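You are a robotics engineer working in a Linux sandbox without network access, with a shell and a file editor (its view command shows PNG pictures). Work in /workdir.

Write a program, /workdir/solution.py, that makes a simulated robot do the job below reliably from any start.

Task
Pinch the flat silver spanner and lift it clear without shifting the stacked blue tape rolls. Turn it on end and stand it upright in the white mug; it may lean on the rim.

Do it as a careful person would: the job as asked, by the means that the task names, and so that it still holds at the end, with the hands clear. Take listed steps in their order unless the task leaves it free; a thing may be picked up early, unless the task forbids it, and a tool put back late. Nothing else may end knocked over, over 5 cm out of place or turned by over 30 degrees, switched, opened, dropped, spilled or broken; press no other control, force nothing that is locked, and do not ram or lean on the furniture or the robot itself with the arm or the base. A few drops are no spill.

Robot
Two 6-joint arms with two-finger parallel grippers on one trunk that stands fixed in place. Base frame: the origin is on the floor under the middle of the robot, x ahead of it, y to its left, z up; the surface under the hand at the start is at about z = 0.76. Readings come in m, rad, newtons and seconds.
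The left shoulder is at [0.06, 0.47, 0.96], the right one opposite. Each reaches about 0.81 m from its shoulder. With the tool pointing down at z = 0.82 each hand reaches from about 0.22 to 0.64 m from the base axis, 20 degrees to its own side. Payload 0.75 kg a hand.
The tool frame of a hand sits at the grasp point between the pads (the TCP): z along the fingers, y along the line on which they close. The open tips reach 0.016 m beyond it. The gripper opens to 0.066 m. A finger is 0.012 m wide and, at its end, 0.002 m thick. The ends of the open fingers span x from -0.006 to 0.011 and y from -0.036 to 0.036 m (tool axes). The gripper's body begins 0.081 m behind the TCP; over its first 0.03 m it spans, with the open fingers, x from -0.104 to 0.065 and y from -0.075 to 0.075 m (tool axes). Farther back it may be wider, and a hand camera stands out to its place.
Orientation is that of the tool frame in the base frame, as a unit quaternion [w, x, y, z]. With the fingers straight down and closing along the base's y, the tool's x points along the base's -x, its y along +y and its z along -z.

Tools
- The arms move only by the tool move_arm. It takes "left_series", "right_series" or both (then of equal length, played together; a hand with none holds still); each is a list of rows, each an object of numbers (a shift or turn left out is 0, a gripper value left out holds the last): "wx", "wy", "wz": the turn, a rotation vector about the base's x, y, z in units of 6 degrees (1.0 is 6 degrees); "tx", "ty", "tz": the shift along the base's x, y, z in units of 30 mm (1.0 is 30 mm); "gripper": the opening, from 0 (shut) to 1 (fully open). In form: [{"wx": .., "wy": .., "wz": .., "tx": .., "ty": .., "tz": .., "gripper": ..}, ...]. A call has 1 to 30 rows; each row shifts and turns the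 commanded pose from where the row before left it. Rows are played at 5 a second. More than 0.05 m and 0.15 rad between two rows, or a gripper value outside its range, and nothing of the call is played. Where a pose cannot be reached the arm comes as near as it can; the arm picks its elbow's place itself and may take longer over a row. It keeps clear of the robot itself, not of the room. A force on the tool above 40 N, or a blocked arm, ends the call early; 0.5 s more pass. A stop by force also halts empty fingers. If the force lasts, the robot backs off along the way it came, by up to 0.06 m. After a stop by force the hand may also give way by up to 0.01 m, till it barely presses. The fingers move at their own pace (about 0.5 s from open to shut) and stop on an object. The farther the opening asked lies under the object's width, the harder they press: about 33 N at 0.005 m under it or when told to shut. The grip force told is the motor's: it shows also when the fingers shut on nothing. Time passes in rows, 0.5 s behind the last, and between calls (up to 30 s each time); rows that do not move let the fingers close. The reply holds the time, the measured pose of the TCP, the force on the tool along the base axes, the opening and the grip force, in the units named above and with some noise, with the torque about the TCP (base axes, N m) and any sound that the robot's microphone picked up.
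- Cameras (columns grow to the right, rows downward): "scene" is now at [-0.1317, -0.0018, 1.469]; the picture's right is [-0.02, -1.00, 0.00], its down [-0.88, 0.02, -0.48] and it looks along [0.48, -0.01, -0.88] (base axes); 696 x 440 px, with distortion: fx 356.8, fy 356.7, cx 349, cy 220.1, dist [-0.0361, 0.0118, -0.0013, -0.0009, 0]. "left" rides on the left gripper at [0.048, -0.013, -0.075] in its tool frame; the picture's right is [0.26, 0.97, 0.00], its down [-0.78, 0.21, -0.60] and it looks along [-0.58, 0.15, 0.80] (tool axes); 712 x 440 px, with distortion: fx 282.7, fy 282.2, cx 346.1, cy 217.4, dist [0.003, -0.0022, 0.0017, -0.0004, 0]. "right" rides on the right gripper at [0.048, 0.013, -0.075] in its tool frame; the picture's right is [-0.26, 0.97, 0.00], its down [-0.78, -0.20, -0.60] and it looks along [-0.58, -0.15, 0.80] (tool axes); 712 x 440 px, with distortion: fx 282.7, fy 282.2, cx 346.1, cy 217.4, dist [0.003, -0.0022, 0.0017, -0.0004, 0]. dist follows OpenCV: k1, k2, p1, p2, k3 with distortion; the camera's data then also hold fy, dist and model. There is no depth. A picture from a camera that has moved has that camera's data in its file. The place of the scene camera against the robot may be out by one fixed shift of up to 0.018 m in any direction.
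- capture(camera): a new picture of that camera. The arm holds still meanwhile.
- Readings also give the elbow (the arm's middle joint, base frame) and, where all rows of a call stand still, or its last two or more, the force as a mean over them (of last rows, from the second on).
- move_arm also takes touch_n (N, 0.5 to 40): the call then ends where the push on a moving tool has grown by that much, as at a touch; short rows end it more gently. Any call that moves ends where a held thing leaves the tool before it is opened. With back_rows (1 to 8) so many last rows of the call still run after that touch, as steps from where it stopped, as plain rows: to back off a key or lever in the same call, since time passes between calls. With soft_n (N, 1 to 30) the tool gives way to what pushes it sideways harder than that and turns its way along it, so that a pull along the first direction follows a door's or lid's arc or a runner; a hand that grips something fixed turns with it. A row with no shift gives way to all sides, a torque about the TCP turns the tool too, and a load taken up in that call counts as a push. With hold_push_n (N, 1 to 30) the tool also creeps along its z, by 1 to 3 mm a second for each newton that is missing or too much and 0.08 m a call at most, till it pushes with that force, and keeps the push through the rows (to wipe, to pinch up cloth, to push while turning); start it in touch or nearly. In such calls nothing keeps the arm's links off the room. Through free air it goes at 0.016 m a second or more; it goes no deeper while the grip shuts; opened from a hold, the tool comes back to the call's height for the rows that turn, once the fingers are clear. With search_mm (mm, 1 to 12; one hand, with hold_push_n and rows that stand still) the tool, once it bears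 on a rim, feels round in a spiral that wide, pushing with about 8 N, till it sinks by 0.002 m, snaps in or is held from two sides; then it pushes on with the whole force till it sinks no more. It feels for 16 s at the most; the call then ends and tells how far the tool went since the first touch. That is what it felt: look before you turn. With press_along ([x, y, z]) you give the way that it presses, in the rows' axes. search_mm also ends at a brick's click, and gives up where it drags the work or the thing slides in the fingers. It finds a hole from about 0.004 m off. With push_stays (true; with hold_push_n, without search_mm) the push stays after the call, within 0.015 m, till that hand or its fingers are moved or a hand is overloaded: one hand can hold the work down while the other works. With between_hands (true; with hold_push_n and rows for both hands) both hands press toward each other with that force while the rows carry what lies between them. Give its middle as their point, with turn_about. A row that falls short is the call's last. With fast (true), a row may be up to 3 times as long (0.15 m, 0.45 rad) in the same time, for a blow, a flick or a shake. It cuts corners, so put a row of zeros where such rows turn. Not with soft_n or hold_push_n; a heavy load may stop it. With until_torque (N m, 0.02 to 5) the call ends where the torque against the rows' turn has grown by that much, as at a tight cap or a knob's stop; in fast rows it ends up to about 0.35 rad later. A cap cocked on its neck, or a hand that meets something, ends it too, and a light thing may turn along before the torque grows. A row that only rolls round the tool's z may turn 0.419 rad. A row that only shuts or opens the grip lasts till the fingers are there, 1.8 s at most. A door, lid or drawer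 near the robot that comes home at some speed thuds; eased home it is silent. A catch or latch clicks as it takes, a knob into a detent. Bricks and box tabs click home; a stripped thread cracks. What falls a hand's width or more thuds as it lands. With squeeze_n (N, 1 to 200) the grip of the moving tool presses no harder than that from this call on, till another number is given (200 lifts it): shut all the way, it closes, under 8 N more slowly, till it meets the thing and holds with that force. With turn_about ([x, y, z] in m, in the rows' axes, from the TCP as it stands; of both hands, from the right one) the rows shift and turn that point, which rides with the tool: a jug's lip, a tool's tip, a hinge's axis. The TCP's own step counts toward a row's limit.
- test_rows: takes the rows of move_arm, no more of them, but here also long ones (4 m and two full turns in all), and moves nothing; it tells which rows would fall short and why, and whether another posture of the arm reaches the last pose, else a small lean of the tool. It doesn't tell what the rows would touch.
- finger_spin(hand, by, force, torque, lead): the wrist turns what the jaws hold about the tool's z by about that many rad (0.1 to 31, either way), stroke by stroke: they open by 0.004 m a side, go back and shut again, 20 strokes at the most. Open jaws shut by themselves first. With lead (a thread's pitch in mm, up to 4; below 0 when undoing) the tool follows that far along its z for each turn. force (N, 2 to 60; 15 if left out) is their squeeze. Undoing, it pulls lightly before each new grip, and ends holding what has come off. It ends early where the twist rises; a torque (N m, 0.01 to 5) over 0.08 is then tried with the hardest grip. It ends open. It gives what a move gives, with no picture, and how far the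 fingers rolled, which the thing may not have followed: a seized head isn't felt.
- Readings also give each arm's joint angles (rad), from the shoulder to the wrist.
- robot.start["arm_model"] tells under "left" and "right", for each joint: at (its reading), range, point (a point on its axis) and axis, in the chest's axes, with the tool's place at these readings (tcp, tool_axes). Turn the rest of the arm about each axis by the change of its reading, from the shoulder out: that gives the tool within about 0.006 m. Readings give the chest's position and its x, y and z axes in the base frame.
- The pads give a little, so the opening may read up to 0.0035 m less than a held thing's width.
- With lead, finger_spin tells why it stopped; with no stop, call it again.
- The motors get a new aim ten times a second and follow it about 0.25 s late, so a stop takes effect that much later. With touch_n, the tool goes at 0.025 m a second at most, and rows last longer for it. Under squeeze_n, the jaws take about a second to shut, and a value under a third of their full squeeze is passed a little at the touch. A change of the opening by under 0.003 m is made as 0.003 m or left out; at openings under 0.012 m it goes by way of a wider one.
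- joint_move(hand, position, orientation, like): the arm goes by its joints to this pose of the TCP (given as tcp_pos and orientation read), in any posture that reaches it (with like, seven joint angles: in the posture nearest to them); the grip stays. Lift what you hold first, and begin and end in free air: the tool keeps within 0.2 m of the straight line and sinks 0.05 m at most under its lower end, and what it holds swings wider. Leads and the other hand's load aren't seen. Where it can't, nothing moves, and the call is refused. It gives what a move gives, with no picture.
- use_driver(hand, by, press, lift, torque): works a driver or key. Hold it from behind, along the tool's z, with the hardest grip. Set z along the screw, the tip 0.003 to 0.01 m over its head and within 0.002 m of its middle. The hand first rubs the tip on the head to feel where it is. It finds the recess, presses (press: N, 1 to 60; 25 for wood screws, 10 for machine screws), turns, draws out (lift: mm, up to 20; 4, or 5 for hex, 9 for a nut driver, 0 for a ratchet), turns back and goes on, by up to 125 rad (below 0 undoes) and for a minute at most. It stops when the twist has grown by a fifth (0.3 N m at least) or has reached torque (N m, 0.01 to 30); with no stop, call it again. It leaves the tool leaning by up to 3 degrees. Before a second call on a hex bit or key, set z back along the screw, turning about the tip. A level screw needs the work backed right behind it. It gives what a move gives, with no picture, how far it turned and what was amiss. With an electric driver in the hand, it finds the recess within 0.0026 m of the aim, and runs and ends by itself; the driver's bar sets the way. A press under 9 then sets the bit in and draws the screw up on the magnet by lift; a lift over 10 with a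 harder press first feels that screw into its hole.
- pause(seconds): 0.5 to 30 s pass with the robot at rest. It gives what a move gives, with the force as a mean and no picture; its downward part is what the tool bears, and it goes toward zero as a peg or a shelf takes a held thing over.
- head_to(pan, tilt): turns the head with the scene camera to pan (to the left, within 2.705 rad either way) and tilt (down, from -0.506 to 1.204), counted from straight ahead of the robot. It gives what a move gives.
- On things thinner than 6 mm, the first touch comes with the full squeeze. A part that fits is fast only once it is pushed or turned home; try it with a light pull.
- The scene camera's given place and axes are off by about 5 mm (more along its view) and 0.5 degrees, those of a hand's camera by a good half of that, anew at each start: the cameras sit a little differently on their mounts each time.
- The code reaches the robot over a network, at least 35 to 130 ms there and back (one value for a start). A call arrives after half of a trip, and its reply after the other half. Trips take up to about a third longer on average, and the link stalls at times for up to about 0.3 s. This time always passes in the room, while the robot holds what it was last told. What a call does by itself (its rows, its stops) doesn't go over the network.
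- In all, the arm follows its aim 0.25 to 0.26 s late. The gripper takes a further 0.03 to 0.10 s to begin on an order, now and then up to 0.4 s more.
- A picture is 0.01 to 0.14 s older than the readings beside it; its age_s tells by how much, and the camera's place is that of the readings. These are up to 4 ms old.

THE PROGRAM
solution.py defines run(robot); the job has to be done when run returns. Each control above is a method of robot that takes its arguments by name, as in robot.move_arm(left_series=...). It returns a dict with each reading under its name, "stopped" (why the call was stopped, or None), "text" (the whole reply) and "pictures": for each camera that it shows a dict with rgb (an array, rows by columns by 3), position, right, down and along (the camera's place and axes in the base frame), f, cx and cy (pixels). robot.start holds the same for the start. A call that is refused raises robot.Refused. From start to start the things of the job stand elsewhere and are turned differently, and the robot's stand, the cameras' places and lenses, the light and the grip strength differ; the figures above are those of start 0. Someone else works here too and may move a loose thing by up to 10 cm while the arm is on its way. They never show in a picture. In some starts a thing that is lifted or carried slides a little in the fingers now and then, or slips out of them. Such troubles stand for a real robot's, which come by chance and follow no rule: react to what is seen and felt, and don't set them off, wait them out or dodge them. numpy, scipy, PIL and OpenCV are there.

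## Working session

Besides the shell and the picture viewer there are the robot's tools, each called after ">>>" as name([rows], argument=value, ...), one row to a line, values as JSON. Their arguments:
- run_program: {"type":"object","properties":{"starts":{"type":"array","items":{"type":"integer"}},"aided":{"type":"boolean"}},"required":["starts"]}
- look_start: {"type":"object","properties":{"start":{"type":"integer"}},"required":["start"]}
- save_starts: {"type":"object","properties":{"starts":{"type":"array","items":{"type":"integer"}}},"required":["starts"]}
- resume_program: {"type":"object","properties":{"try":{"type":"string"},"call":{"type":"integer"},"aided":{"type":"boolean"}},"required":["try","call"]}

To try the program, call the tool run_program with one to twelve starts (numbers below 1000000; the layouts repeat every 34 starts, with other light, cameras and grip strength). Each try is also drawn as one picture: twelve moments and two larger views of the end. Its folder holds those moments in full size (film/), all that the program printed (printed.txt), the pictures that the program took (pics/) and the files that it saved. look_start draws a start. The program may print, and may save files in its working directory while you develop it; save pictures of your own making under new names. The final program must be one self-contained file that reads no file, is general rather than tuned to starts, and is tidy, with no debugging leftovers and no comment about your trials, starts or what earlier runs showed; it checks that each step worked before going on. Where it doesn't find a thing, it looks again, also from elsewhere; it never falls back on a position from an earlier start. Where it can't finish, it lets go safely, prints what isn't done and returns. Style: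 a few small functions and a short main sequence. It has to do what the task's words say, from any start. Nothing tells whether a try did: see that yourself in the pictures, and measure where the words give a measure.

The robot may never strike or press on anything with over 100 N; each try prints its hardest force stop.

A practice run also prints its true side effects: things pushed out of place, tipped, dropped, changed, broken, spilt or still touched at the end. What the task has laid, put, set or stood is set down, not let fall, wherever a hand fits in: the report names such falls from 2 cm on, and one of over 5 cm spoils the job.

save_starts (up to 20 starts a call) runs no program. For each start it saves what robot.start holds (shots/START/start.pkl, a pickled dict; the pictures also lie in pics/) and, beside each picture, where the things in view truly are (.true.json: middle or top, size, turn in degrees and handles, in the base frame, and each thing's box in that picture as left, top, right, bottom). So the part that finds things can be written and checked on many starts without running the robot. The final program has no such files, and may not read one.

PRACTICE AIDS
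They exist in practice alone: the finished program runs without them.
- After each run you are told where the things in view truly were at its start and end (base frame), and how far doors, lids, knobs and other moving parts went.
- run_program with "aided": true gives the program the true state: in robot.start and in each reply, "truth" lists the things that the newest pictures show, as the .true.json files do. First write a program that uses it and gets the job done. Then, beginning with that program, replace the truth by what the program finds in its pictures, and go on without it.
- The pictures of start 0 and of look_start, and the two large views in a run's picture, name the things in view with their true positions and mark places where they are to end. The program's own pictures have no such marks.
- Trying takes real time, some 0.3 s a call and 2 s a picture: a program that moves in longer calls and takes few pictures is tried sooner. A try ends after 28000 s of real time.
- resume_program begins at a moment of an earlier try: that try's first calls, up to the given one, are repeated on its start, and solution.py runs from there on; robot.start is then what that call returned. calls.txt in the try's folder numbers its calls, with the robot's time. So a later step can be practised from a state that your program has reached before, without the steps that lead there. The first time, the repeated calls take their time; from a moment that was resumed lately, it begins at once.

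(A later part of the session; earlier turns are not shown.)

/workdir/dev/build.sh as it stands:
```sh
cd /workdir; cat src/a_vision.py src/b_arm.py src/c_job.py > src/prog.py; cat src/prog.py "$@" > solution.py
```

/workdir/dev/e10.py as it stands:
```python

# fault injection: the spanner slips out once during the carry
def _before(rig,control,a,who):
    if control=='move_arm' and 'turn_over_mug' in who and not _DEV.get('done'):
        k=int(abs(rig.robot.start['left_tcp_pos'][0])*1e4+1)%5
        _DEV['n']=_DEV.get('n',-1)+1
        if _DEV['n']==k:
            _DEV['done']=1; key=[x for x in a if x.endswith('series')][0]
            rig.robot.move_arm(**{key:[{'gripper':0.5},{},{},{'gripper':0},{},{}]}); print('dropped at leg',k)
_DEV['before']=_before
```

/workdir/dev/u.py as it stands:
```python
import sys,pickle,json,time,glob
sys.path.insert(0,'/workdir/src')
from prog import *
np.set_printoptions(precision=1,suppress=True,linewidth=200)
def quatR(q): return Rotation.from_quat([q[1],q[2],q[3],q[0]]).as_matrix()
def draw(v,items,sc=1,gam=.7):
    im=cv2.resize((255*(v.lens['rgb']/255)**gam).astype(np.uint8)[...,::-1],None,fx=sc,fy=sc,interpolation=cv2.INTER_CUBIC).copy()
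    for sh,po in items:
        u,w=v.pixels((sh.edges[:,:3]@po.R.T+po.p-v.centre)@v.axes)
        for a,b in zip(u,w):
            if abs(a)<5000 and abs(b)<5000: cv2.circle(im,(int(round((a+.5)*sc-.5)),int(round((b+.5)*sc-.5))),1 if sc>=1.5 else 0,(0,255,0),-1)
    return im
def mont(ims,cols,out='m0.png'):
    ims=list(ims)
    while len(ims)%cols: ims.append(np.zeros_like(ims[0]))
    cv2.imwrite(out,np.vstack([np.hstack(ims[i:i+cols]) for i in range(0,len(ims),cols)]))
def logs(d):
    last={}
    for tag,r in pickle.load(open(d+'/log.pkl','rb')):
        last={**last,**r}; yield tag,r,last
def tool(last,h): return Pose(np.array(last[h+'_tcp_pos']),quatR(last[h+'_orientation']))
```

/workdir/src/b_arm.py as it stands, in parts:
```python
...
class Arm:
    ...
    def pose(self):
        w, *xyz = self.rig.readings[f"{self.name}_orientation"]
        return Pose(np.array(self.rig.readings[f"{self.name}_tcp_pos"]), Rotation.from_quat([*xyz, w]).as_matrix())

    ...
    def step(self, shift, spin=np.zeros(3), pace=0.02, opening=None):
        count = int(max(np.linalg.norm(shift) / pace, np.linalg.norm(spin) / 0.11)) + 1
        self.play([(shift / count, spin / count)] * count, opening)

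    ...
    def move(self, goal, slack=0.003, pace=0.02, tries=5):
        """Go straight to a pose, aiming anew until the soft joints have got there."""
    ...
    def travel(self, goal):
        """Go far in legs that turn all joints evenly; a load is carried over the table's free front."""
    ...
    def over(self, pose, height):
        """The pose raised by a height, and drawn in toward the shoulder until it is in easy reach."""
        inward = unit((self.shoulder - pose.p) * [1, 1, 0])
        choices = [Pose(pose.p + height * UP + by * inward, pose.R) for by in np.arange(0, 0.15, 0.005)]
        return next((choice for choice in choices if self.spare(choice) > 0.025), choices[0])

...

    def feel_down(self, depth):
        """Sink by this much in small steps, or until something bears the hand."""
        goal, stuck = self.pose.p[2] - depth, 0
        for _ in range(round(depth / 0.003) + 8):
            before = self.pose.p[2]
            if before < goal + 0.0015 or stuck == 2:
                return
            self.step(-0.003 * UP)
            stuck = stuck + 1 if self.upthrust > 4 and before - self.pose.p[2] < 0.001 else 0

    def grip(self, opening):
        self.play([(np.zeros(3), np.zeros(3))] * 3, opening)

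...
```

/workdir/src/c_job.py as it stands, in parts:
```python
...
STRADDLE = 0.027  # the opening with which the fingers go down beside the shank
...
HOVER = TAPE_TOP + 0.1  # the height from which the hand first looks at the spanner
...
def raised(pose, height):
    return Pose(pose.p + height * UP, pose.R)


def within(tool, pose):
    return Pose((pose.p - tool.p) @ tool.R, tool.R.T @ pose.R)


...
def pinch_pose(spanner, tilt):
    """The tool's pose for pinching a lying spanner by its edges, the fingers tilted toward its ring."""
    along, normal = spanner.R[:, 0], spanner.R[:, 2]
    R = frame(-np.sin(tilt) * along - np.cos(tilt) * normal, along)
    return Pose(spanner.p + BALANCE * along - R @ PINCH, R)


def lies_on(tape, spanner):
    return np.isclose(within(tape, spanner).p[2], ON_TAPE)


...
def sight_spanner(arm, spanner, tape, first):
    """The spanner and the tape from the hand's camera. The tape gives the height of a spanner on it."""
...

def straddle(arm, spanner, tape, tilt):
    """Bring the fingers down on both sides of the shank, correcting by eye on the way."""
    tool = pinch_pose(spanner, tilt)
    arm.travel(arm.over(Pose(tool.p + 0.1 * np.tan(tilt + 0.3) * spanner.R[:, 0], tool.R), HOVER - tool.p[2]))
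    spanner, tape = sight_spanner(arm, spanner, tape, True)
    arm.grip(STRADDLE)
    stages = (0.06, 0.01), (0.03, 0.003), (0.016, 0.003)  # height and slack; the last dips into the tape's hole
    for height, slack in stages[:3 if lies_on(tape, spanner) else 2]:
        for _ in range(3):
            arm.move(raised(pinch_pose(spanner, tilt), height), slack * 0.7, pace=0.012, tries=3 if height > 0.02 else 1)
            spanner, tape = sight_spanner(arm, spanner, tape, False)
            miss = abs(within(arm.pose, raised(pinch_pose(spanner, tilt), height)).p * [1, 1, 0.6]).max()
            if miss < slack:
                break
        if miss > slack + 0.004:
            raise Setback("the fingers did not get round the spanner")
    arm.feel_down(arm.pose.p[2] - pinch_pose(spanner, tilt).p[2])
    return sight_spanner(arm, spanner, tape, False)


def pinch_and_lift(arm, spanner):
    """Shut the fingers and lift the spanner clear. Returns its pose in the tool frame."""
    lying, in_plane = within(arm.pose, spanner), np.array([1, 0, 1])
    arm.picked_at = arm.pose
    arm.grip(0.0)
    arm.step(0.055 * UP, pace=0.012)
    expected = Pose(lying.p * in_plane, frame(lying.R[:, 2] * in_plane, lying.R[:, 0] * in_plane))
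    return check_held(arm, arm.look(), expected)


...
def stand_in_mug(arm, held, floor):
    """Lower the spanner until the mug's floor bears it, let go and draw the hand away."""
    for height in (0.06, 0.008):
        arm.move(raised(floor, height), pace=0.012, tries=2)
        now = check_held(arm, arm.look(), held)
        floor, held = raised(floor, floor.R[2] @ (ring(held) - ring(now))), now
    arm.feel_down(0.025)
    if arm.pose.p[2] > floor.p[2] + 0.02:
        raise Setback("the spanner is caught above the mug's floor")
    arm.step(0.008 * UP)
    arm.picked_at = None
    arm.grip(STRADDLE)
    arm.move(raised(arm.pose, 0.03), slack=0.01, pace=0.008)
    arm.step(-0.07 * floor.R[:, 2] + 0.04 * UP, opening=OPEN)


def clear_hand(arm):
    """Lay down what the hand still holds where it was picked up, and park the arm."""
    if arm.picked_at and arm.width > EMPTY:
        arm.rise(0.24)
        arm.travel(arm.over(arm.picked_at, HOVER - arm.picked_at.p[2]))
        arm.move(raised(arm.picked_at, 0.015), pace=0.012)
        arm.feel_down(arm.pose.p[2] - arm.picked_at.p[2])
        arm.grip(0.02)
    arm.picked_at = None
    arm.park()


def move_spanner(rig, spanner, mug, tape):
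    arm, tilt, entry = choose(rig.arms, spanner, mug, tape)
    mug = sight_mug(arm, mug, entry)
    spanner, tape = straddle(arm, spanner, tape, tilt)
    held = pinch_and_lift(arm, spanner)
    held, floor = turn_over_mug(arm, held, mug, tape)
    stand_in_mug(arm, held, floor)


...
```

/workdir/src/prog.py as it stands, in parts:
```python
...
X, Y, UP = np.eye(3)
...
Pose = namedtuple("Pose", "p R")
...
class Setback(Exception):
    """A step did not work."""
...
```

>>> run_program(starts=[10,20,7,25,5])

```text
start 10: the program ran to its end; ended at 252 s after 182 calls; force stops 1, the hardest at 52 N; side effects: spare spanner was dropped, not set down; picture: runs/027_start10/film.png
truly, at the start (base frame, m): 14 mm spanner middle [0.38, 0.02, 0.812], turned -90.0 degrees; mug top [0.4, -0.2, 0.767], turned -90.0 degrees; mug middle [0.4, -0.218, 0.807], turned -90.0 degrees; masking tape middle [0.38, 0.02, 0.797], turned -90.0 degrees; masking tape middle [0.38, 0.02, 0.772], turned -90.0 degrees; test box switch middle [0.509, 0.0, 0.812], turned to -12.0 degrees (shut -12.0, open 12.0); black test button middle [0.54, 0.022, 0.812], slid to -0.0 (shut 0.0, open 0.002); power strip cord middle [0.568, -0.28, 0.772]; twist tie middle [0.578, -0.287, 0.776]; red reset button middle [0.54, -0.017, 0.812], slid to -0.0 (shut 0.0, open 0.002); power strip switch middle [0.585, -0.432, 0.8], turned to -12.0 degrees (shut -12.0, open 12.0); front test outlet middle [0.517, -0.067, 0.801], slid to -0.0 (shut 0.0, open 0.0); number 4 strip outlet middle [0.56, -0.468, 0.789], slid to -0.0 (shut 0.0, open 0.0); cross screwdriver middle [0.5, 0.22, 0.775], turned -96.0 degrees; power strip plug middle [0.615, -0.39, 0.776], turned 104.0 degrees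; rear test outlet middle [0.571, -0.067, 0.801], slid to -0.0 (shut 0.0, open 0.0)
truly, at the end (base frame, m): 14 mm spanner middle [0.321, -0.09, 0.764], turned -44.0 degrees; mug top [0.4, -0.2, 0.767], turned -90.0 degrees; mug middle [0.4, -0.218, 0.807], turned -90.0 degrees; number 4 strip outlet middle [0.56, -0.468, 0.789], slid to -0.0 (shut 0.0, open 0.0); power strip switch middle [0.585, -0.432, 0.8], turned to -12.0 degrees (shut -12.0, open 12.0); cross screwdriver middle [0.5, 0.22, 0.775], turned -96.0 degrees; number 5 strip outlet middle [0.571, -0.539, 0.789], slid to -0.0 (shut 0.0, open 0.0); power strip cord middle [0.568, -0.28, 0.772]; twist tie middle [0.578, -0.287, 0.776]; marker pen middle [0.58, 0.35, 0.769], turned -10.0 degrees
truly, parts that move: test box switch turns from -12 (shut) to 12 (open) degrees: -12 at the start, -12 to -12 on the way, -12 at the end; black test button slides from 0 (shut) to 2 (open) mm: -0 at the start, -0 to -0 on the way, -0 at the end; red reset button slides from 0 (shut) to 2 (open) mm: -0 at the start, -0 to -0 on the way, -0 at the end; power strip switch turns from -12 (shut) to 12 (open) degrees: -12 at the start, -12 to -12 on the way, -12 at the end; front test outlet slides from 0 (shut) to 0 (open) mm: -0 at the start, -0 to -0 on the way, -0 at the end; number 4 strip outlet slides from 0 (shut) to 0 (open) mm: -0 at the start, -0 to -0 on the way, -0 at the end; rear test outlet slides from 0 (shut) to 0 (open) mm: -0 at the start, -0 to -0 on the way, -0 at the end; number 1 strip outlet slides from 0 (shut) to 0 (open) mm: -0 at the start, -0 to -0 on the way, -0 at the end
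dropped at leg 2
Setback: the spanner has slipped from the pinch.
Setback: the spanner has slipped from the pinch.
Setback: the right arm was stopped: stopped in row 1 (right hand): the force on the tool passed its limit at 52 N (the readings are from after the stop); the commanded pose is now the measured one.
Setback: the spanner has slipped from the pinch.
Setback: the right hand has come down on something.
Not done: the spanner is not seen standing in the mug.

start 20: the program ran to its end; ended at 194 s after 167 calls; force stops 0; side effects: none; picture: runs/027_start20/film.png
truly, at the start (base frame, m): 14 mm spanner middle [0.48, 0.02, 0.812], turned -90.0 degrees; mug middle [0.5, -0.218, 0.807], turned -90.0 degrees; masking tape middle [0.48, 0.02, 0.797], turned -90.0 degrees; masking tape middle [0.48, 0.02, 0.772], turned -90.0 degrees; front test outlet middle [0.617, -0.067, 0.801], slid to -0.0 (shut 0.0, open 0.0); test box switch middle [0.609, 0.0, 0.812], turned to -12.0 degrees (shut -12.0, open 12.0); power strip cord middle [0.668, -0.28, 0.772]; red reset button middle [0.64, -0.017, 0.812], slid to -0.0 (shut 0.0, open 0.002); twist tie middle [0.678, -0.287, 0.776]; rear test outlet middle [0.671, -0.067, 0.801], slid to -0.0 (shut 0.0, open 0.0); black test button middle [0.64, 0.022, 0.812], slid to -0.0 (shut 0.0, open 0.002); power strip switch middle [0.684, -0.432, 0.8], turned to -12.0 degrees (shut -12.0, open 12.0)
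truly, at the end (base frame, m): 14 mm spanner middle [0.521, -0.187, 0.844], turned 25.0 degrees; mug middle [0.5, -0.218, 0.807], turned -90.0 degrees
truly, parts that move: front test outlet slides from 0 (shut) to 0 (open) mm: -0 at the start, -0 to -0 on the way, -0 at the end; test box switch turns from -12 (shut) to 12 (open) degrees: -12 at the start, -12 to -12 on the way, -12 at the end; red reset button slides from 0 (shut) to 2 (open) mm: -0 at the start, -0 to -0 on the way, -0 at the end; rear test outlet slides from 0 (shut) to 0 (open) mm: -0 at the start, -0 to -0 on the way, -0 at the end; black test button slides from 0 (shut) to 2 (open) mm: -0 at the start, -0 to -0 on the way, -0 at the end; power strip switch turns from -12 (shut) to 12 (open) degrees: -12 at the start, -12 to -12 on the way, -12 at the end; number 4 strip outlet slides from 0 (shut) to 0 (open) mm: -0 at the start, -0 to -0 on the way, -0 at the end; number 5 strip outlet slides from 0 (shut) to 0 (open) mm: -0 at the start, -0 to -0 on the way, -0 at the end
Setback: the spanner has slipped from the pinch.
dropped at leg 0
Setback: the spanner has slipped from the pinch.
Done: the spanner stands in the mug.

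start 7: the program ran to its end; ended at 166 s after 118 calls; force stops 0; side effects: none; picture: runs/027_start7/film.png
truly, at the start (base frame, m): 14 mm spanner middle [0.38, 0.07, 0.812], turned -90.0 degrees; mug top [0.4, -0.15, 0.767], turned -90.0 degrees; masking tape middle [0.38, 0.07, 0.797], turned -90.0 degrees; mug middle [0.4, -0.168, 0.807], turned -90.0 degrees; masking tape middle [0.38, 0.07, 0.772], turned -90.0 degrees; test box switch middle [0.509, 0.05, 0.812], turned to -12.0 degrees (shut -12.0, open 12.0); black test button middle [0.54, 0.072, 0.812], slid to -0.0 (shut 0.0, open 0.002); red reset button middle [0.54, 0.033, 0.812], slid to -0.0 (shut 0.0, open 0.002); front test outlet middle [0.517, -0.017, 0.801], slid to -0.0 (shut 0.0, open 0.0); cross screwdriver middle [0.5, 0.27, 0.775], turned -96.0 degrees; rear test outlet middle [0.571, -0.017, 0.801], slid to -0.0 (shut 0.0, open 0.0); power strip cord middle [0.568, -0.23, 0.772]; steel washer middle [0.58, 0.17, 0.761], turned -33.0 degrees; twist tie middle [0.578, -0.237, 0.776]; steel nut middle [0.6, 0.24, 0.764], turned -59.0 degrees; steel nut middle [0.625, 0.2, 0.764], turned -33.0 degrees
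truly, at the end (base frame, m): 14 mm spanner middle [0.423, -0.159, 0.844], turned -26.0 degrees; mug top [0.4, -0.15, 0.767], turned -90.0 degrees; mug middle [0.4, -0.168, 0.807], turned -90.0 degrees; cross screwdriver middle [0.5, 0.27, 0.775], turned -96.0 degrees; number 4 strip outlet middle [0.56, -0.418, 0.789], slid to -0.0 (shut 0.0, open 0.0); power strip switch middle [0.584, -0.382, 0.8], turned to -12.0 degrees (shut -12.0, open 12.0); number 5 strip outlet middle [0.571, -0.489, 0.789], slid to -0.0 (shut 0.0, open 0.0); masking tape middle [0.38, 0.073, 0.797], turned -90.0 degrees; marker pen middle [0.58, 0.4, 0.769], turned -10.0 degrees
truly, parts that move: test box switch turns from -12 (shut) to 12 (open) degrees: -12 at the start, -12 to -12 on the way, -12 at the end; black test button slides from 0 (shut) to 2 (open) mm: -0 at the start, -0 to -0 on the way, -0 at the end; red reset button slides from 0 (shut) to 2 (open) mm: -0 at the start, -0 to -0 on the way, -0 at the end; front test outlet slides from 0 (shut) to 0 (open) mm: -0 at the start, -0 to -0 on the way, -0 at the end; rear test outlet slides from 0 (shut) to 0 (open) mm: -0 at the start, -0 to -0 on the way, -0 at the end; power strip switch turns from -12 (shut) to 12 (open) degrees: -12 at the start, -12 to -12 on the way, -12 at the end; number 4 strip outlet slides from 0 (shut) to 0 (open) mm: -0 at the start, -0 to -0 on the way, -0 at the end; number 5 strip outlet slides from 0 (shut) to 0 (open) mm: -0 at the start, -0 to -0 on the way, -0 at the end
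dropped at leg 0
Setback: the spanner has slipped from the pinch.
Done: the spanner stands in the mug.

start 25: the program ran to its end; ended at 161 s after 114 calls; force stops 0; side effects: none; picture: runs/027_start25/film.png
truly, at the start (base frame, m): 14 mm spanner middle [0.43, 0.12, 0.812], turned -90.0 degrees; mug top [0.45, -0.1, 0.767], turned -90.0 degrees; masking tape middle [0.43, 0.12, 0.797], turned -90.0 degrees; mug middle [0.45, -0.118, 0.807], turned -90.0 degrees; masking tape middle [0.43, 0.12, 0.772], turned -90.0 degrees; test box switch middle [0.559, 0.1, 0.812], turned to -12.0 degrees (shut -12.0, open 12.0); black test button middle [0.59, 0.122, 0.812], slid to -0.0 (shut 0.0, open 0.002); red reset button middle [0.59, 0.083, 0.812], slid to -0.0 (shut 0.0, open 0.002); cross screwdriver middle [0.55, 0.32, 0.775], turned -96.0 degrees; front test outlet middle [0.567, 0.033, 0.801], slid to -0.0 (shut 0.0, open 0.0); steel washer middle [0.63, 0.22, 0.761], turned -33.0 degrees; rear test outlet middle [0.621, 0.033, 0.801], slid to -0.0 (shut 0.0, open 0.0); steel nut middle [0.65, 0.29, 0.764], turned -59.0 degrees; power strip cord middle [0.618, -0.18, 0.772]; twist tie middle [0.628, -0.187, 0.776]; steel nut middle [0.675, 0.25, 0.764], turned -33.0 degrees
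truly, at the end (base frame, m): 14 mm spanner middle [0.473, -0.099, 0.844], turned -6.0 degrees; mug top [0.449, -0.099, 0.767], turned -88.0 degrees; cross screwdriver middle [0.55, 0.32, 0.775], turned -96.0 degrees; masking tape middle [0.43, 0.12, 0.797], turned -90.0 degrees; masking tape middle [0.43, 0.12, 0.772], turned -90.0 degrees; mug middle [0.45, -0.117, 0.807], turned -88.0 degrees; number 4 strip outlet middle [0.61, -0.368, 0.789], slid to -0.0 (shut 0.0, open 0.0)
truly, parts that move: test box switch turns from -12 (shut) to 12 (open) degrees: -12 at the start, -12 to -12 on the way, -12 at the end; black test button slides from 0 (shut) to 2 (open) mm: -0 at the start, -0 to -0 on the way, -0 at the end; red reset button slides from 0 (shut) to 2 (open) mm: -0 at the start, -0 to -0 on the way, -0 at the end; front test outlet slides from 0 (shut) to 0 (open) mm: -0 at the start, -0 to -0 on the way, -0 at the end; rear test outlet slides from 0 (shut) to 0 (open) mm: -0 at the start, -0 to -0 on the way, -0 at the end; power strip switch turns from -12 (shut) to 12 (open) degrees: -12 at the start, -12 to -12 on the way, -12 at the end; number 4 strip outlet slides from 0 (shut) to 0 (open) mm: -0 at the start, -0 to -0 on the way, -0 at the end; number 1 strip outlet slides from 0 (shut) to 0 (open) mm: -0 at the start, -0 to -0 on the way, -0 at the end
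dropped at leg 0
Setback: the spanner has slipped from the pinch.
Done: the spanner stands in the mug.

start 5: the program ran to its end; ended at 89 s after 55 calls; force stops 0; side effects: spare spanner was dropped, not set down; picture: runs/027_start5/film.png
truly, at the start (base frame, m): 14 mm spanner middle [0.38, 0.12, 0.812], turned -90.0 degrees; mug top [0.4, -0.1, 0.767], turned -90.0 degrees; mug middle [0.4, -0.118, 0.807], turned -90.0 degrees; masking tape middle [0.38, 0.12, 0.797], turned -90.0 degrees; masking tape middle [0.38, 0.12, 0.772], turned -90.0 degrees; test box switch middle [0.509, 0.1, 0.812], turned to -12.0 degrees (shut -12.0, open 12.0); black test button middle [0.54, 0.122, 0.812], slid to -0.0 (shut 0.0, open 0.002); red reset button middle [0.54, 0.083, 0.812], slid to -0.0 (shut 0.0, open 0.002); front test outlet middle [0.517, 0.033, 0.801], slid to -0.0 (shut 0.0, open 0.0); power strip cord middle [0.568, -0.18, 0.772]; twist tie middle [0.578, -0.187, 0.776]; cross screwdriver middle [0.5, 0.32, 0.775], turned -96.0 degrees; rear test outlet middle [0.571, 0.033, 0.801], slid to -0.0 (shut 0.0, open 0.0); power strip switch middle [0.584, -0.332, 0.8], turned to -12.0 degrees (shut -12.0, open 12.0); steel washer middle [0.58, 0.22, 0.761], turned -33.0 degrees; number 4 strip outlet middle [0.56, -0.368, 0.789], slid to -0.0 (shut 0.0, open 0.0)
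truly, at the end (base frame, m): 14 mm spanner middle [0.359, 0.028, 0.764], turned 124.0 degrees; mug top [0.4, -0.1, 0.767], turned -90.0 degrees; cross screwdriver middle [0.5, 0.32, 0.775], turned -96.0 degrees; masking tape middle [0.38, 0.12, 0.797], turned -90.0 degrees; number 4 strip outlet middle [0.56, -0.368, 0.789], slid to -0.0 (shut 0.0, open 0.0); mug middle [0.4, -0.118, 0.807], turned -90.0 degrees; number 5 strip outlet middle [0.571, -0.439, 0.789], slid to -0.0 (shut 0.0, open 0.0); masking tape middle [0.381, 0.12, 0.772], turned -90.0 degrees; power strip switch middle [0.584, -0.332, 0.8], turned to -12.0 degrees (shut -12.0, open 12.0); number 6 strip outlet middle [0.581, -0.51, 0.789], slid to -0.0 (shut 0.0, open 0.0); power strip middle [0.599, -0.432, 0.779], turned -82.0 degrees; marker pen middle [0.58, 0.45, 0.769], turned -10.0 degrees
truly, parts that move: test box switch turns from -12 (shut) to 12 (open) degrees: -12 at the start, -12 to -12 on the way, -12 at the end; black test button slides from 0 (shut) to 2 (open) mm: -0 at the start, -0 to -0 on the way, -0 at the end; red reset button slides from 0 (shut) to 2 (open) mm: -0 at the start, -0 to -0 on the way, -0 at the end; front test outlet slides from 0 (shut) to 0 (open) mm: -0 at the start, -0 to -0 on the way, -0 at the end; rear test outlet slides from 0 (shut) to 0 (open) mm: -0 at the start, -0 to -0 on the way, -0 at the end; power strip switch turns from -12 (shut) to 12 (open) degrees: -12 at the start, -12 to -12 on the way, -12 at the end; number 4 strip outlet slides from 0 (shut) to 0 (open) mm: -0 at the start, -0 to -0 on the way, -0 at the end; number 5 strip outlet slides from 0 (shut) to 0 (open) mm: -0 at the start, -0 to -0 on the way, -0 at the end
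dropped at leg 4
Setback: the spanner has slipped from the pinch.
Setback: neither hand can get at both the spanner and the mug.
Setback: neither hand can get at both the spanner and the mug.
Setback: neither hand can get at both the spanner and the mug.
Setback: neither hand can get at both the spanner and the mug.
Not done: the spanner is not seen standing in the mug.
```

```bash
cd /workdir/dev; OMP_NUM_THREADS=1 python3 L.py 027_start20 14 62 | grep -v -e FINGERS -e JAW | cut -c1-100; echo; OMP_NUM_THREADS=1 python3 L.py 027_start10 86 108 | grep -v -e FINGERS -e JAW | cut -c1-100
```

```text
16   fit MUG q0.97 [ 492 -195  858] tool [-111.8    0.5   80.8] axis 
17 20s move/step r 10 [ 487 -170  922] w65.9 F [-11  -7   0] 
18 23s move/step r 10 [ 479 -116  911] w65.9 F [-4 -2  4] 
21   fit TAPE q1.17 [491  23 828] tool [-64.4 -11.  148.3] axis 
22   fit SPANNER q0.92 [490  24 831] tool [-66.2 -10.1 147.1] axis [ 85   6 -53]
23 25s straddle/grip r 3 [ 479 -116  910] w27.0 F [-2 -1  3] 
24 28s move/step r 12 [490  11 884] w27.0 F [-20 -16  -1] 
26   fit TAPE q1.22 [483  23 823] tool [30.6  6.2 54.9] axis 
27   fit SPANNER q0.99 [482  24 825] tool [28.5  6.7 54. ] axis [ 81  -1 -59]
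28 29s move/step r 3 [482  17 859] w27.0 F [4 2 6] 
29 30s move/step r 1 [481  16 854] w27.0 F [1 3 4] 
31   fit TAPE q1.03 [484  21 822] tool [17.  -3.7 28.4] axis 
32   fit SPANNER q1.00 [483  22 824] tool [14.6 -2.6 27.7] axis [ 81   2 -59]
33 31s move/step r 1 [481  12 845] w27.0 F [7 6 3] 
34 32s move/step r 1 [481  12 844] w27.0 F [11 10 -1] 
35 33s move/step r 1 [481  11 845] w27.0 F [-9 -5 -4] 
37   fit TAPE q0.85 [485  20 822] tool [ 7.3 -4.2 23.5] axis 
38   fit SPANNER q0.98 [484  22 824] tool [ 5.  -3.4 22.7] axis [ 81  -1 -59]
39 34s move/step r 1 [483  12 848] w27.0 F [-4 -3 -6] 
40 35s move/step r 1 [484  12 851] w27.0 F [-5 -4 -6] 
42   fit TAPE q0.96 [485  21 822] tool [11.6 -0.6 28.4] axis 
43   fit SPANNER q0.99 [484  22 824] tool [ 9.3  0.5 27.5] axis [ 81   1 -58]
44 36s move/step r 2 [485  14 848] w27.0 F [15 12 -2] 
46   fit TAPE q0.92 [485  20 822] tool [11.5 -0.4 24. ] axis 
47   fit SPANNER q0.94 [485  21 824] tool [ 9.3  0.3 23.1] axis [ 80   0 -60]
48 37s move/step r 1 [485  13 847] w27.0 F [5 5 0] 
50   fit TAPE q0.92 [485  20 822] tool [11.1 -0.3 24. ] axis 
51   fit SPANNER q0.93 [484  22 824] tool [ 8.6  0.8 23.3] axis [ 80   1 -60]
52 38s move/step r 1 [484  12 845] w27.0 F [4 4 3] 
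54   fit TAPE q0.86 [485  20 822] tool [ 8.5 -1.1 23.3] axis 
55   fit SPANNER q0.92 [485  22 824] tool [ 5.8 -0.2 22.8] axis [ 80   0 -59]
56 40s feel_down/step r 1 [485  12 844] w27.0 F [5 4 4] 
57 40s feel_down/step r 1 [485  12 844] w27.0 F [3 1 6] 
59   fit TAPE q0.87 [485  20 822] tool [ 8.1  0.  22.4] axis 
60   fit SPANNER q0.92 [485  22 824] tool [ 5.3  0.9 21.9] axis [ 80  -1 -59]
61 42s pinch_and_lift/grip r 3 [485  12 843] w0.0 F [4 2 5] 
62 44s pinch_and_lift/step r 5 [481   8 864] w0.0 F [ 0  0 -9] 

86 86s move/step r 1 [ 324 -101  786] w27.0 F [-1 -1 -8] 
88   fit SPANNER q0.98 [314 -92 764] tool [-10.1   0.1  23.3] axis [ 99   1 -14]
89 87s move/step r 1 [323 -99 790] w27.0 F [ 1 -1 -8] 
91   fit SPANNER q0.98 [318 -96 767] tool [-3.7  2.3 24. ] axis [100   0  -9]
92 88s feel_down/step r 1 [323 -98 791] w27.0 F [ 1  1 -6] 
93 89s feel_down/step r 1 [325 -96 792] w27.0 F [ 6  6 -4] 
94 90s feel_down/step r 1 [326 -95 792] w27.0 F [ 3  3 -1] 
95 90s feel_down/step r 1 [326 -94 792] w27.0 F [6 5 0] 
96 91s feel_down/step r 1 [327 -93 792] w27.0 F [4 5 2] 
97 92s feel_down/step r 1 [328 -92 791] w27.0 F [3 3 4] 
98 93s feel_down/step r 1 [329 -91 790] w27.0 F [3 4 6] 
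99 94s feel_down/step r 1 [328 -92 786] w27.0 F [-1 -2  6] 
100 94s feel_down/step r 1 [328 -91 784] w27.0 F [1 1 6] 
101 95s feel_down/step r 1 [329 -91 784] w27.4 F [ 1  1 12] 
102 96s feel_down/step r 1 [329 -91 784] w27.8 F [ 2  2 15] 
104   fit SPANNER q0.85 [316 -93 766] tool [-5.8 12.5 18.3] axis [100   0 -10]
105 98s pinch_and_lift/grip r 3 [329 -90 783] w0.0 F [-4 -7 12] 
106 99s pinch_and_lift/step r 5 [324 -98 812] w0.0 F [-1 -1 -9] 
108 101s rise/step r 5 [325 -96 862] w0.0 F [ -1  -1 -10] 
```

```bash
cd /workdir; python3 - <<'E'
p='/workdir/src/b_arm.py'; s=open(p).read()
old=s[s.index('    def feel_down(self'):s.index('    def grip(self')]
new='''    def feel_down(self, depth, push=10):
        """Sink straight down by this much in small steps, or until something bears a push (N)."""
        goal, stuck = self.pose.p - depth * UP, 0
        for _ in range(round(depth / 0.003) + 12):
            before = self.pose.p
            if before[2] < goal[2] + 0.0015 or stuck == 2:
                return
            self.step((goal - before) * [0.4, 0.4, 0] - 0.003 * UP)
            stuck = stuck + 1 if self.upthrust > push and before[2] - self.pose.p[2] < 0.001 else 0

'''
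s=s.replace(old,new); open(p,'w').write(s)
p='/workdir/src/c_job.py'; s=open(p).read()
old=s[s.index('def straddle('):s.index('def pinch_and_lift')]
new='''def hover(arm, spanner, tape, tilt):
    """Bring the open hand over the spanner and find it from there."""
    tool = pinch_pose(spanner, tilt)
    back = 0.1 * np.tan(tilt + 0.3) * spanner.R[:, 0]
    arm.travel(arm.over(Pose(tool.p + back, tool.R), HOVER - tool.p[2]))
    return sight_spanner(arm, spanner, tape, True)


def approach_pose(arm, spanner, tilt, height):
    """The pinch pose raised by a height, or by a little less if the hand has sunk that far already."""
    tool = pinch_pose(spanner, tilt)
    return raised(tool, np.clip(arm.pose.p[2] - tool.p[2], height - 0.008, height))


def straddle(arm, spanner, tape, tilt):
    """Bring the fingers down on both sides of the shank, correcting by eye on the way."""
    arm.grip(STRADDLE)
    stages = (0.06, 0.01), (0.03, 0.003), (0.016, 0.003)  # height and slack; the last dips into the tape's hole
    for height, slack in stages[:3 if lies_on(tape, spanner) else 2]:
        for _ in range(4):
            arm.move(approach_pose(arm, spanner, tilt, height), 0.7 * slack, pace=0.012, tries=1)
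            spanner, tape = sight_spanner(arm, spanner, tape, False)
            miss = abs(within(approach_pose(arm, spanner, tilt, height), arm.pose).p * [0.7, 1, 0.6]).max()
            if miss < slack:
                break
        if miss > slack + 0.004:
            raise Setback("the fingers did not get over the spanner")
    arm.feel_down(arm.pose.p[2] - pinch_pose(spanner, tilt).p[2])
    spanner, _ = sight_spanner(arm, spanner, tape, False)
    if abs(within(spanner, arm.pose).p[1]) > 0.009:
        raise Setback("the fingers did not get round the spanner")
    return spanner


'''
s=s.replace(old,new)
s=s.replace("    spanner, tape = straddle(arm, spanner, tape, tilt)\n","    spanner = straddle(arm, *hover(arm, spanner, tape, tilt), tilt)\n")
s=s.replace("    arm.feel_down(0.025)\n","    arm.feel_down(0.025, push=4)\n")
s=s.replace("        arm.feel_down(arm.pose.p[2] - arm.picked_at.p[2])\n","        arm.feel_down(arm.pose.p[2] - arm.picked_at.p[2], push=6)\n")
open(p,'w').write(s)
E
sh dev/build.sh dev/hook.py dev/e10.py
```

```text
(no output)
```

>>> run_program(starts=[10,20,21,31])

```text
start 10: the program ran to its end; ended at 67 s after 44 calls; force stops 0; side effects: spare spanner was dropped, not set down; picture: runs/028_start10/film.png
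truly, at the start (base frame, m): 14 mm spanner middle [0.38, 0.02, 0.812], turned -90.0 degrees; mug top [0.4, -0.2, 0.767], turned -90.0 degrees; mug middle [0.4, -0.218, 0.807], turned -90.0 degrees; masking tape middle [0.38, 0.02, 0.797], turned -90.0 degrees; masking tape middle [0.38, 0.02, 0.772], turned -90.0 degrees; test box switch middle [0.509, 0.0, 0.812], turned to -12.0 degrees (shut -12.0, open 12.0); black test button middle [0.54, 0.022, 0.812], slid to -0.0 (shut 0.0, open 0.002); power strip cord middle [0.568, -0.28, 0.772]; twist tie middle [0.578, -0.287, 0.776]; red reset button middle [0.54, -0.017, 0.812], slid to -0.0 (shut 0.0, open 0.002); power strip switch middle [0.585, -0.432, 0.8], turned to -12.0 degrees (shut -12.0, open 12.0); front test outlet middle [0.517, -0.067, 0.801], slid to -0.0 (shut 0.0, open 0.0); number 4 strip outlet middle [0.56, -0.468, 0.789], slid to -0.0 (shut 0.0, open 0.0); cross screwdriver middle [0.5, 0.22, 0.775], turned -96.0 degrees; power strip plug middle [0.615, -0.39, 0.776], turned 104.0 degrees; rear test outlet middle [0.571, -0.067, 0.801], slid to -0.0 (shut 0.0, open 0.0)
truly, at the end (base frame, m): 14 mm spanner middle [0.361, -0.063, 0.764], turned -42.0 degrees; mug top [0.4, -0.2, 0.767], turned -90.0 degrees; mug middle [0.4, -0.218, 0.807], turned -90.0 degrees; number 4 strip outlet middle [0.56, -0.468, 0.789], slid to -0.0 (shut 0.0, open 0.0); power strip switch middle [0.585, -0.432, 0.8], turned to -12.0 degrees (shut -12.0, open 12.0); cross screwdriver middle [0.5, 0.22, 0.775], turned -96.0 degrees; number 5 strip outlet middle [0.571, -0.539, 0.789], slid to -0.0 (shut 0.0, open 0.0); power strip cord middle [0.568, -0.28, 0.772]; twist tie middle [0.578, -0.287, 0.776];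 marker pen middle [0.58, 0.35, 0.769], turned -10.0 degrees
truly, parts that move: test box switch turns from -12 (shut) to 12 (open) degrees: -12 at the start, -12 to -12 on the way, -12 at the end; black test button slides from 0 (shut) to 2 (open) mm: -0 at the start, -0 to -0 on the way, -0 at the end; red reset button slides from 0 (shut) to 2 (open) mm: -0 at the start, -0 to -0 on the way, -0 at the end; power strip switch turns from -12 (shut) to 12 (open) degrees: -12 at the start, -12 to -12 on the way, -12 at the end; front test outlet slides from 0 (shut) to 0 (open) mm: -0 at the start, -0 to -0 on the way, -0 at the end; number 4 strip outlet slides from 0 (shut) to 0 (open) mm: -0 at the start, -0 to -0 on the way, -0 at the end; rear test outlet slides from 0 (shut) to 0 (open) mm: -0 at the start, -0 to -0 on the way, -0 at the end; number 1 strip outlet slides from 0 (shut) to 0 (open) mm: -0 at the start, -0 to -0 on the way, -0 at the end
dropped at leg 2
Setback: the spanner has slipped from the pinch.
Setback: neither hand can get at both the spanner and the mug.
Setback: neither hand can get at both the spanner and the mug.
Setback: neither hand can get at both the spanner and the mug.
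Setback: neither hand can get at both the spanner and the mug.
Not done: the spanner is not seen standing in the mug.

start 20: the program ran to its end; ended at 127 s after 98 calls; force stops 0; side effects: none; picture: runs/028_start20/film.png
truly, at the start (base frame, m): 14 mm spanner middle [0.48, 0.02, 0.812], turned -90.0 degrees; mug middle [0.5, -0.218, 0.807], turned -90.0 degrees; masking tape middle [0.48, 0.02, 0.797], turned -90.0 degrees; masking tape middle [0.48, 0.02, 0.772], turned -90.0 degrees; front test outlet middle [0.617, -0.067, 0.801], slid to -0.0 (shut 0.0, open 0.0); test box switch middle [0.609, 0.0, 0.812], turned to -12.0 degrees (shut -12.0, open 12.0); power strip cord middle [0.668, -0.28, 0.772]; red reset button middle [0.64, -0.017, 0.812], slid to -0.0 (shut 0.0, open 0.002); twist tie middle [0.678, -0.287, 0.776]; rear test outlet middle [0.671, -0.067, 0.801], slid to -0.0 (shut 0.0, open 0.0); black test button middle [0.64, 0.022, 0.812], slid to -0.0 (shut 0.0, open 0.002); power strip switch middle [0.684, -0.432, 0.8], turned to -12.0 degrees (shut -12.0, open 12.0)
truly, at the end (base frame, m): 14 mm spanner middle [0.516, -0.182, 0.844], turned 39.0 degrees; mug middle [0.5, -0.218, 0.807], turned -90.0 degrees
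truly, parts that move: front test outlet slides from 0 (shut) to 0 (open) mm: -0 at the start, -0 to -0 on the way, -0 at the end; test box switch turns from -12 (shut) to 12 (open) degrees: -12 at the start, -12 to -12 on the way, -12 at the end; red reset button slides from 0 (shut) to 2 (open) mm: -0 at the start, -0 to -0 on the way, -0 at the end; rear test outlet slides from 0 (shut) to 0 (open) mm: -0 at the start, -0 to -0 on the way, -0 at the end; black test button slides from 0 (shut) to 2 (open) mm: -0 at the start, -0 to -0 on the way, -0 at the end; power strip switch turns from -12 (shut) to 12 (open) degrees: -12 at the start, -12 to -12 on the way, -12 at the end; number 4 strip outlet slides from 0 (shut) to 0 (open) mm: -0 at the start, -0 to -0 on the way, -0 at the end; number 5 strip outlet slides from 0 (shut) to 0 (open) mm: -0 at the start, -0 to -0 on the way, -0 at the end
dropped at leg 0
Setback: the spanner has slipped from the pinch.
Done: the spanner stands in the mug.

start 21: the program ran to its end; ended at 131 s after 103 calls; force stops 0; side effects: none; picture: runs/028_start21/film.png
truly, at the start (base frame, m): 14 mm spanner middle [0.43, 0.07, 0.812], turned -90.0 degrees; mug top [0.45, -0.15, 0.767], turned -90.0 degrees; masking tape middle [0.43, 0.07, 0.797], turned -90.0 degrees; mug middle [0.45, -0.168, 0.807], turned -90.0 degrees; masking tape middle [0.43, 0.07, 0.772], turned -90.0 degrees; test box switch middle [0.559, 0.05, 0.812], turned to -12.0 degrees (shut -12.0, open 12.0); black test button middle [0.59, 0.072, 0.812], slid to -0.0 (shut 0.0, open 0.002); red reset button middle [0.59, 0.033, 0.812], slid to -0.0 (shut 0.0, open 0.002); front test outlet middle [0.567, -0.017, 0.801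], slid to -0.0 (shut 0.0, open 0.0); power strip cord middle [0.618, -0.23, 0.772]; twist tie middle [0.628, -0.237, 0.776]; rear test outlet middle [0.621, -0.017, 0.801], slid to -0.0 (shut 0.0, open 0.0); cross screwdriver middle [0.55, 0.27, 0.775], turned -96.0 degrees; power strip switch middle [0.635, -0.382, 0.8], turned to -12.0 degrees (shut -12.0, open 12.0); steel washer middle [0.63, 0.17, 0.761], turned -33.0 degrees; number 4 strip outlet middle [0.61, -0.418, 0.789], slid to -0.0 (shut 0.0, open 0.0)
truly, at the end (base frame, m): 14 mm spanner middle [0.468, -0.135, 0.845], turned 36.0 degrees; mug top [0.45, -0.15, 0.767], turned -90.0 degrees; mug middle [0.45, -0.168, 0.807], turned -90.0 degrees; cross screwdriver middle [0.55, 0.27, 0.775], turned -96.0 degrees; number 4 strip outlet middle [0.61, -0.418, 0.789], slid to -0.0 (shut 0.0, open 0.0)
truly, parts that move: test box switch turns from -12 (shut) to 12 (open) degrees: -12 at the start, -12 to -12 on the way, -12 at the end; black test button slides from 0 (shut) to 2 (open) mm: -0 at the start, -0 to -0 on the way, -0 at the end; red reset button slides from 0 (shut) to 2 (open) mm: -0 at the start, -0 to -0 on the way, -0 at the end; front test outlet slides from 0 (shut) to 0 (open) mm: -0 at the start, -0 to -0 on the way, -0 at the end; rear test outlet slides from 0 (shut) to 0 (open) mm: -0 at the start, -0 to -0 on the way, -0 at the end; power strip switch turns from -12 (shut) to 12 (open) degrees: -12 at the start, -12 to -12 on the way, -12 at the end; number 4 strip outlet slides from 0 (shut) to 0 (open) mm: -0 at the start, -0 to -0 on the way, -0 at the end; number 5 strip outlet slides from 0 (shut) to 0 (open) mm: -0 at the start, -0 to -0 on the way, -0 at the end
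dropped at leg 0
Setback: the spanner has slipped from the pinch.
Done: the spanner stands in the mug.

start 31: the program ran to its end; ended at 180 s after 134 calls; force stops 0; side effects: none; picture: runs/028_start31/film.png
truly, at the start (base frame, m): 14 mm spanner middle [0.48, 0.12, 0.812], turned -90.0 degrees; mug top [0.5, -0.1, 0.767], turned -90.0 degrees; masking tape middle [0.48, 0.12, 0.797], turned -90.0 degrees; masking tape middle [0.48, 0.12, 0.772], turned -90.0 degrees; mug middle [0.5, -0.118, 0.807], turned -90.0 degrees; test box switch middle [0.609, 0.1, 0.812], turned to -12.0 degrees (shut -12.0, open 12.0); black test button middle [0.64, 0.122, 0.812], slid to -0.0 (shut 0.0, open 0.002); red reset button middle [0.64, 0.083, 0.812], slid to -0.0 (shut 0.0, open 0.002); cross screwdriver middle [0.6, 0.32, 0.775], turned -96.0 degrees; front test outlet middle [0.617, 0.033, 0.801], slid to -0.0 (shut 0.0, open 0.0); steel washer middle [0.68, 0.22, 0.761], turned -33.0 degrees; rear test outlet middle [0.671, 0.033, 0.801], slid to -0.0 (shut 0.0, open 0.0); steel nut middle [0.7, 0.29, 0.764], turned -59.0 degrees; steel nut middle [0.725, 0.25, 0.764], turned -33.0 degrees; power strip cord middle [0.668, -0.18, 0.772]; twist tie middle [0.678, -0.187, 0.776]
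truly, at the end (base frame, m): 14 mm spanner middle [0.411, 0.155, 0.764], turned -98.0 degrees; masking tape middle [0.488, 0.115, 0.797], turned -88.0 degrees
truly, parts that move: test box switch turns from -12 (shut) to 12 (open) degrees: -12 at the start, -12 to -12 on the way, -12 at the end; black test button slides from 0 (shut) to 2 (open) mm: -0 at the start, -0 to -0 on the way, -0 at the end; red reset button slides from 0 (shut) to 2 (open) mm: -0 at the start, -0 to -0 on the way, -0 at the end; front test outlet slides from 0 (shut) to 0 (open) mm: -0 at the start, -0 to -0 on the way, -0 at the end; rear test outlet slides from 0 (shut) to 0 (open) mm: -0 at the start, -0 to -0 on the way, -0 at the end; power strip switch turns from -12 (shut) to 12 (open) degrees: -12 at the start, -12 to -12 on the way, -12 at the end; number 4 strip outlet slides from 0 (shut) to 0 (open) mm: -0 at the start, -0 to -0 on the way, -0 at the end; number 1 strip outlet slides from 0 (shut) to 0 (open) mm: -0 at the start, -0 to -0 on the way, -0 at the end
dropped at leg 2
Setback: the spanner has slipped from the pinch.
Setback: the left arm was stopped: stopped in row 5 (left hand): the held thing left the tool; the commanded pose is now the measured one.
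Setback: the left arm was stopped: stopped in row 4 (left hand): the held thing left the tool; the commanded pose is now the measured one.
Setback: neither hand can get at both the spanner and the mug.
Setback: neither hand can get at both the spanner and the mug.
Not done: the spanner is not seen standing in the mug.
```

```bash
cd /workdir/dev; OMP_NUM_THREADS=1 python3 L.py 028_start31 72 200 | grep -v -e FINGERS -e JAW -e TAPE | cut -c1-100 | awk '!/move\/step/ || /stopped/ || /\[ ?[234][0-9][0-9] +-?[0-9]+ +[78][0-9][0-9]\]/' | head -64
```

```text
73 78s park/grip l 3 [ 257  401 1060] w66.0 F [ 8 -4  7] 
76   fit MUG q1.04 [492 -86 855] tool [-231.3 -487.7  208. ] axis 
77   fit SPANNER q0.89 [444 140 812] tool [-185.4 -260.7  249.7] axis [ 72 -69   1]
84   fit MUG q1.04 [516 -87 860] tool [-117.7  -13.9   56.1] axis 
94   fit SPANNER q0.91 [461 137 819] tool [-52.7 -15.  112. ] axis [ 98   6 -19]
95 102s straddle/grip l 3 [393  92 913] w26.9 F [ 13 -18   0] 
96 104s move/step l 7 [451 132 893] w26.9 F [-8  8  2] 
99   fit SPANNER q0.95 [456 139 815] tool [15.6 -0.3 77.6] axis [ 97   2 -24]
100 106s move/step l 2 [450 133 870] w26.9 F [-14  14   0] 
103   fit SPANNER q0.93 [456 137 815] tool [10.6 -5.3 54.6] axis [ 97   1 -24]
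104 107s move/step l 3 [452 130 845] w26.9 F [ 4 -4  5] 
107   fit SPANNER q0.96 [456 134 815] tool [ 4.  -1.4 29.9] axis [ 97  -1 -24]
108 108s move/step l 1 [447 129 839] w26.9 F [-13  15   1] 
111   fit SPANNER q0.93 [457 133 815] tool [-2.3 -5.  25.6] axis [ 97   0 -25]
112 109s move/step l 1 [448 126 839] w26.9 F [-14  16   0] 
115   fit SPANNER q0.94 [457 133 815] tool [-3.9 -2.9 26. ] axis [ 97   0 -24]
116 110s move/step l 1 [448 124 831] w27.2 F [-9  9  7] 
119   fit SPANNER q0.91 [458 133 815] tool [-7.1 -0.6 18.7] axis [ 97  -1 -23]
120 112s feel_down/step l 1 [450 123 831] w27.2 F [-1 -1  9] 
121 112s feel_down/step l 1 [450 122 831] w27.5 F [-4  2 10] 
122 113s feel_down/step l 1 [450 122 831] w27.5 F [  6 -10  17] 
125   fit SPANNER q0.94 [459 132 816] tool [-7.8  1.1 18.8] axis [ 97  -2 -24]
126 115s pinch_and_lift/grip l 3 [451 122 831] w13.9 F [ 6 -8 15] 
127 117s pinch_and_lift/step l 5 [446 129 854] w0.0 F [-6  5 -2] stopped in row 5 (left hand): the h
133 127s park/grip l 3 [ 257  401 1061] w66.0 F [7 0 7] 
136   fit MUG q1.04 [492 -86 855] tool [-236.5 -487.5  205.1] axis 
137   fit SPANNER q0.93 [440 146 812] tool [-183.9 -255.3  248.6] axis [ 72 -70   0]
144   fit MUG q1.05 [515 -86 861] tool [-119.9  -12.2   51.8] axis 
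154   fit SPANNER q0.95 [457 145 821] tool [-52.6 -11.3 111.4] axis [ 98   8 -20]
155 151s straddle/grip l 3 [391  98 914] w26.9 F [  6 -10  -3] 
156 153s move/step l 7 [447 137 894] w26.9 F [-11  11   0] 
159   fit SPANNER q1.04 [453 146 817] tool [14.1  0.8 76.8] axis [ 97   1 -24]
160 154s move/step l 2 [447 139 878] w26.9 F [ 4 -3  6] 
163   fit SPANNER q0.99 [452 145 817] tool [11.4 -2.4 60.6] axis [ 97   0 -24]
164 156s move/step l 3 [445 141 843] w26.9 F [ 4 -4  6] 
167   fit SPANNER q1.00 [452 140 816] tool [ 3.4 -7.1 27.1] axis [ 97   0 -24]
168 157s move/step l 1 [443 137 837] w26.9 F [-12  16   0] 
171   fit SPANNER q0.95 [453 140 816] tool [-3.  -5.4 23. ] axis [ 97  -1 -25]
172 158s move/step l 1 [445 134 838] w26.9 F [-14  16   1] 
175   fit SPANNER q0.96 [453 140 816] tool [-3.2 -2.4 24.6] axis [ 97   0 -24]
176 159s move/step l 1 [444 134 831] w26.5 F [-13  14   6] 
179   fit SPANNER q0.97 [454 140 816] tool [-6.  -2.6 17.8] axis [ 97   0 -24]
180 160s feel_down/step l 1 [445 132 831] w26.5 F [-14  13   7] 
181 161s feel_down/step l 1 [447 131 831] w26.5 F [-2  1 11] 
182 162s feel_down/step l 1 [448 130 830] w26.2 F [  6 -10  13] 
185   fit SPANNER q0.94 [456 136 816] tool [-6.  -1.1 16.6] axis [ 97  -1 -25]
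186 164s pinch_and_lift/grip l 3 [448 129 831] w13.9 F [  8 -10  13] 
187 165s pinch_and_lift/step l 5 [442 135 852] w13.9 F [-1  2 -9] 
189   fit SPANNER q0.61 [450 143 838] tool [-6.5 -0.1 16.7] axis [ 97  -1 -26]
190 167s move/step l 5 [444 134 915] w0.0 F [-5  5 -2] stopped in row 4 (left hand): the held thing 
196 176s park/grip l 3 [ 256  402 1061] w66.0 F [ 4 -3  8] 
199   fit MUG q1.03 [492 -86 855] tool [-234.6 -489.5  206.4] axis 
200   fit SPANNER q0.32 [519 121 812] tool [-262.1 -282.1  249.4] axis [-38 -92   0]
```

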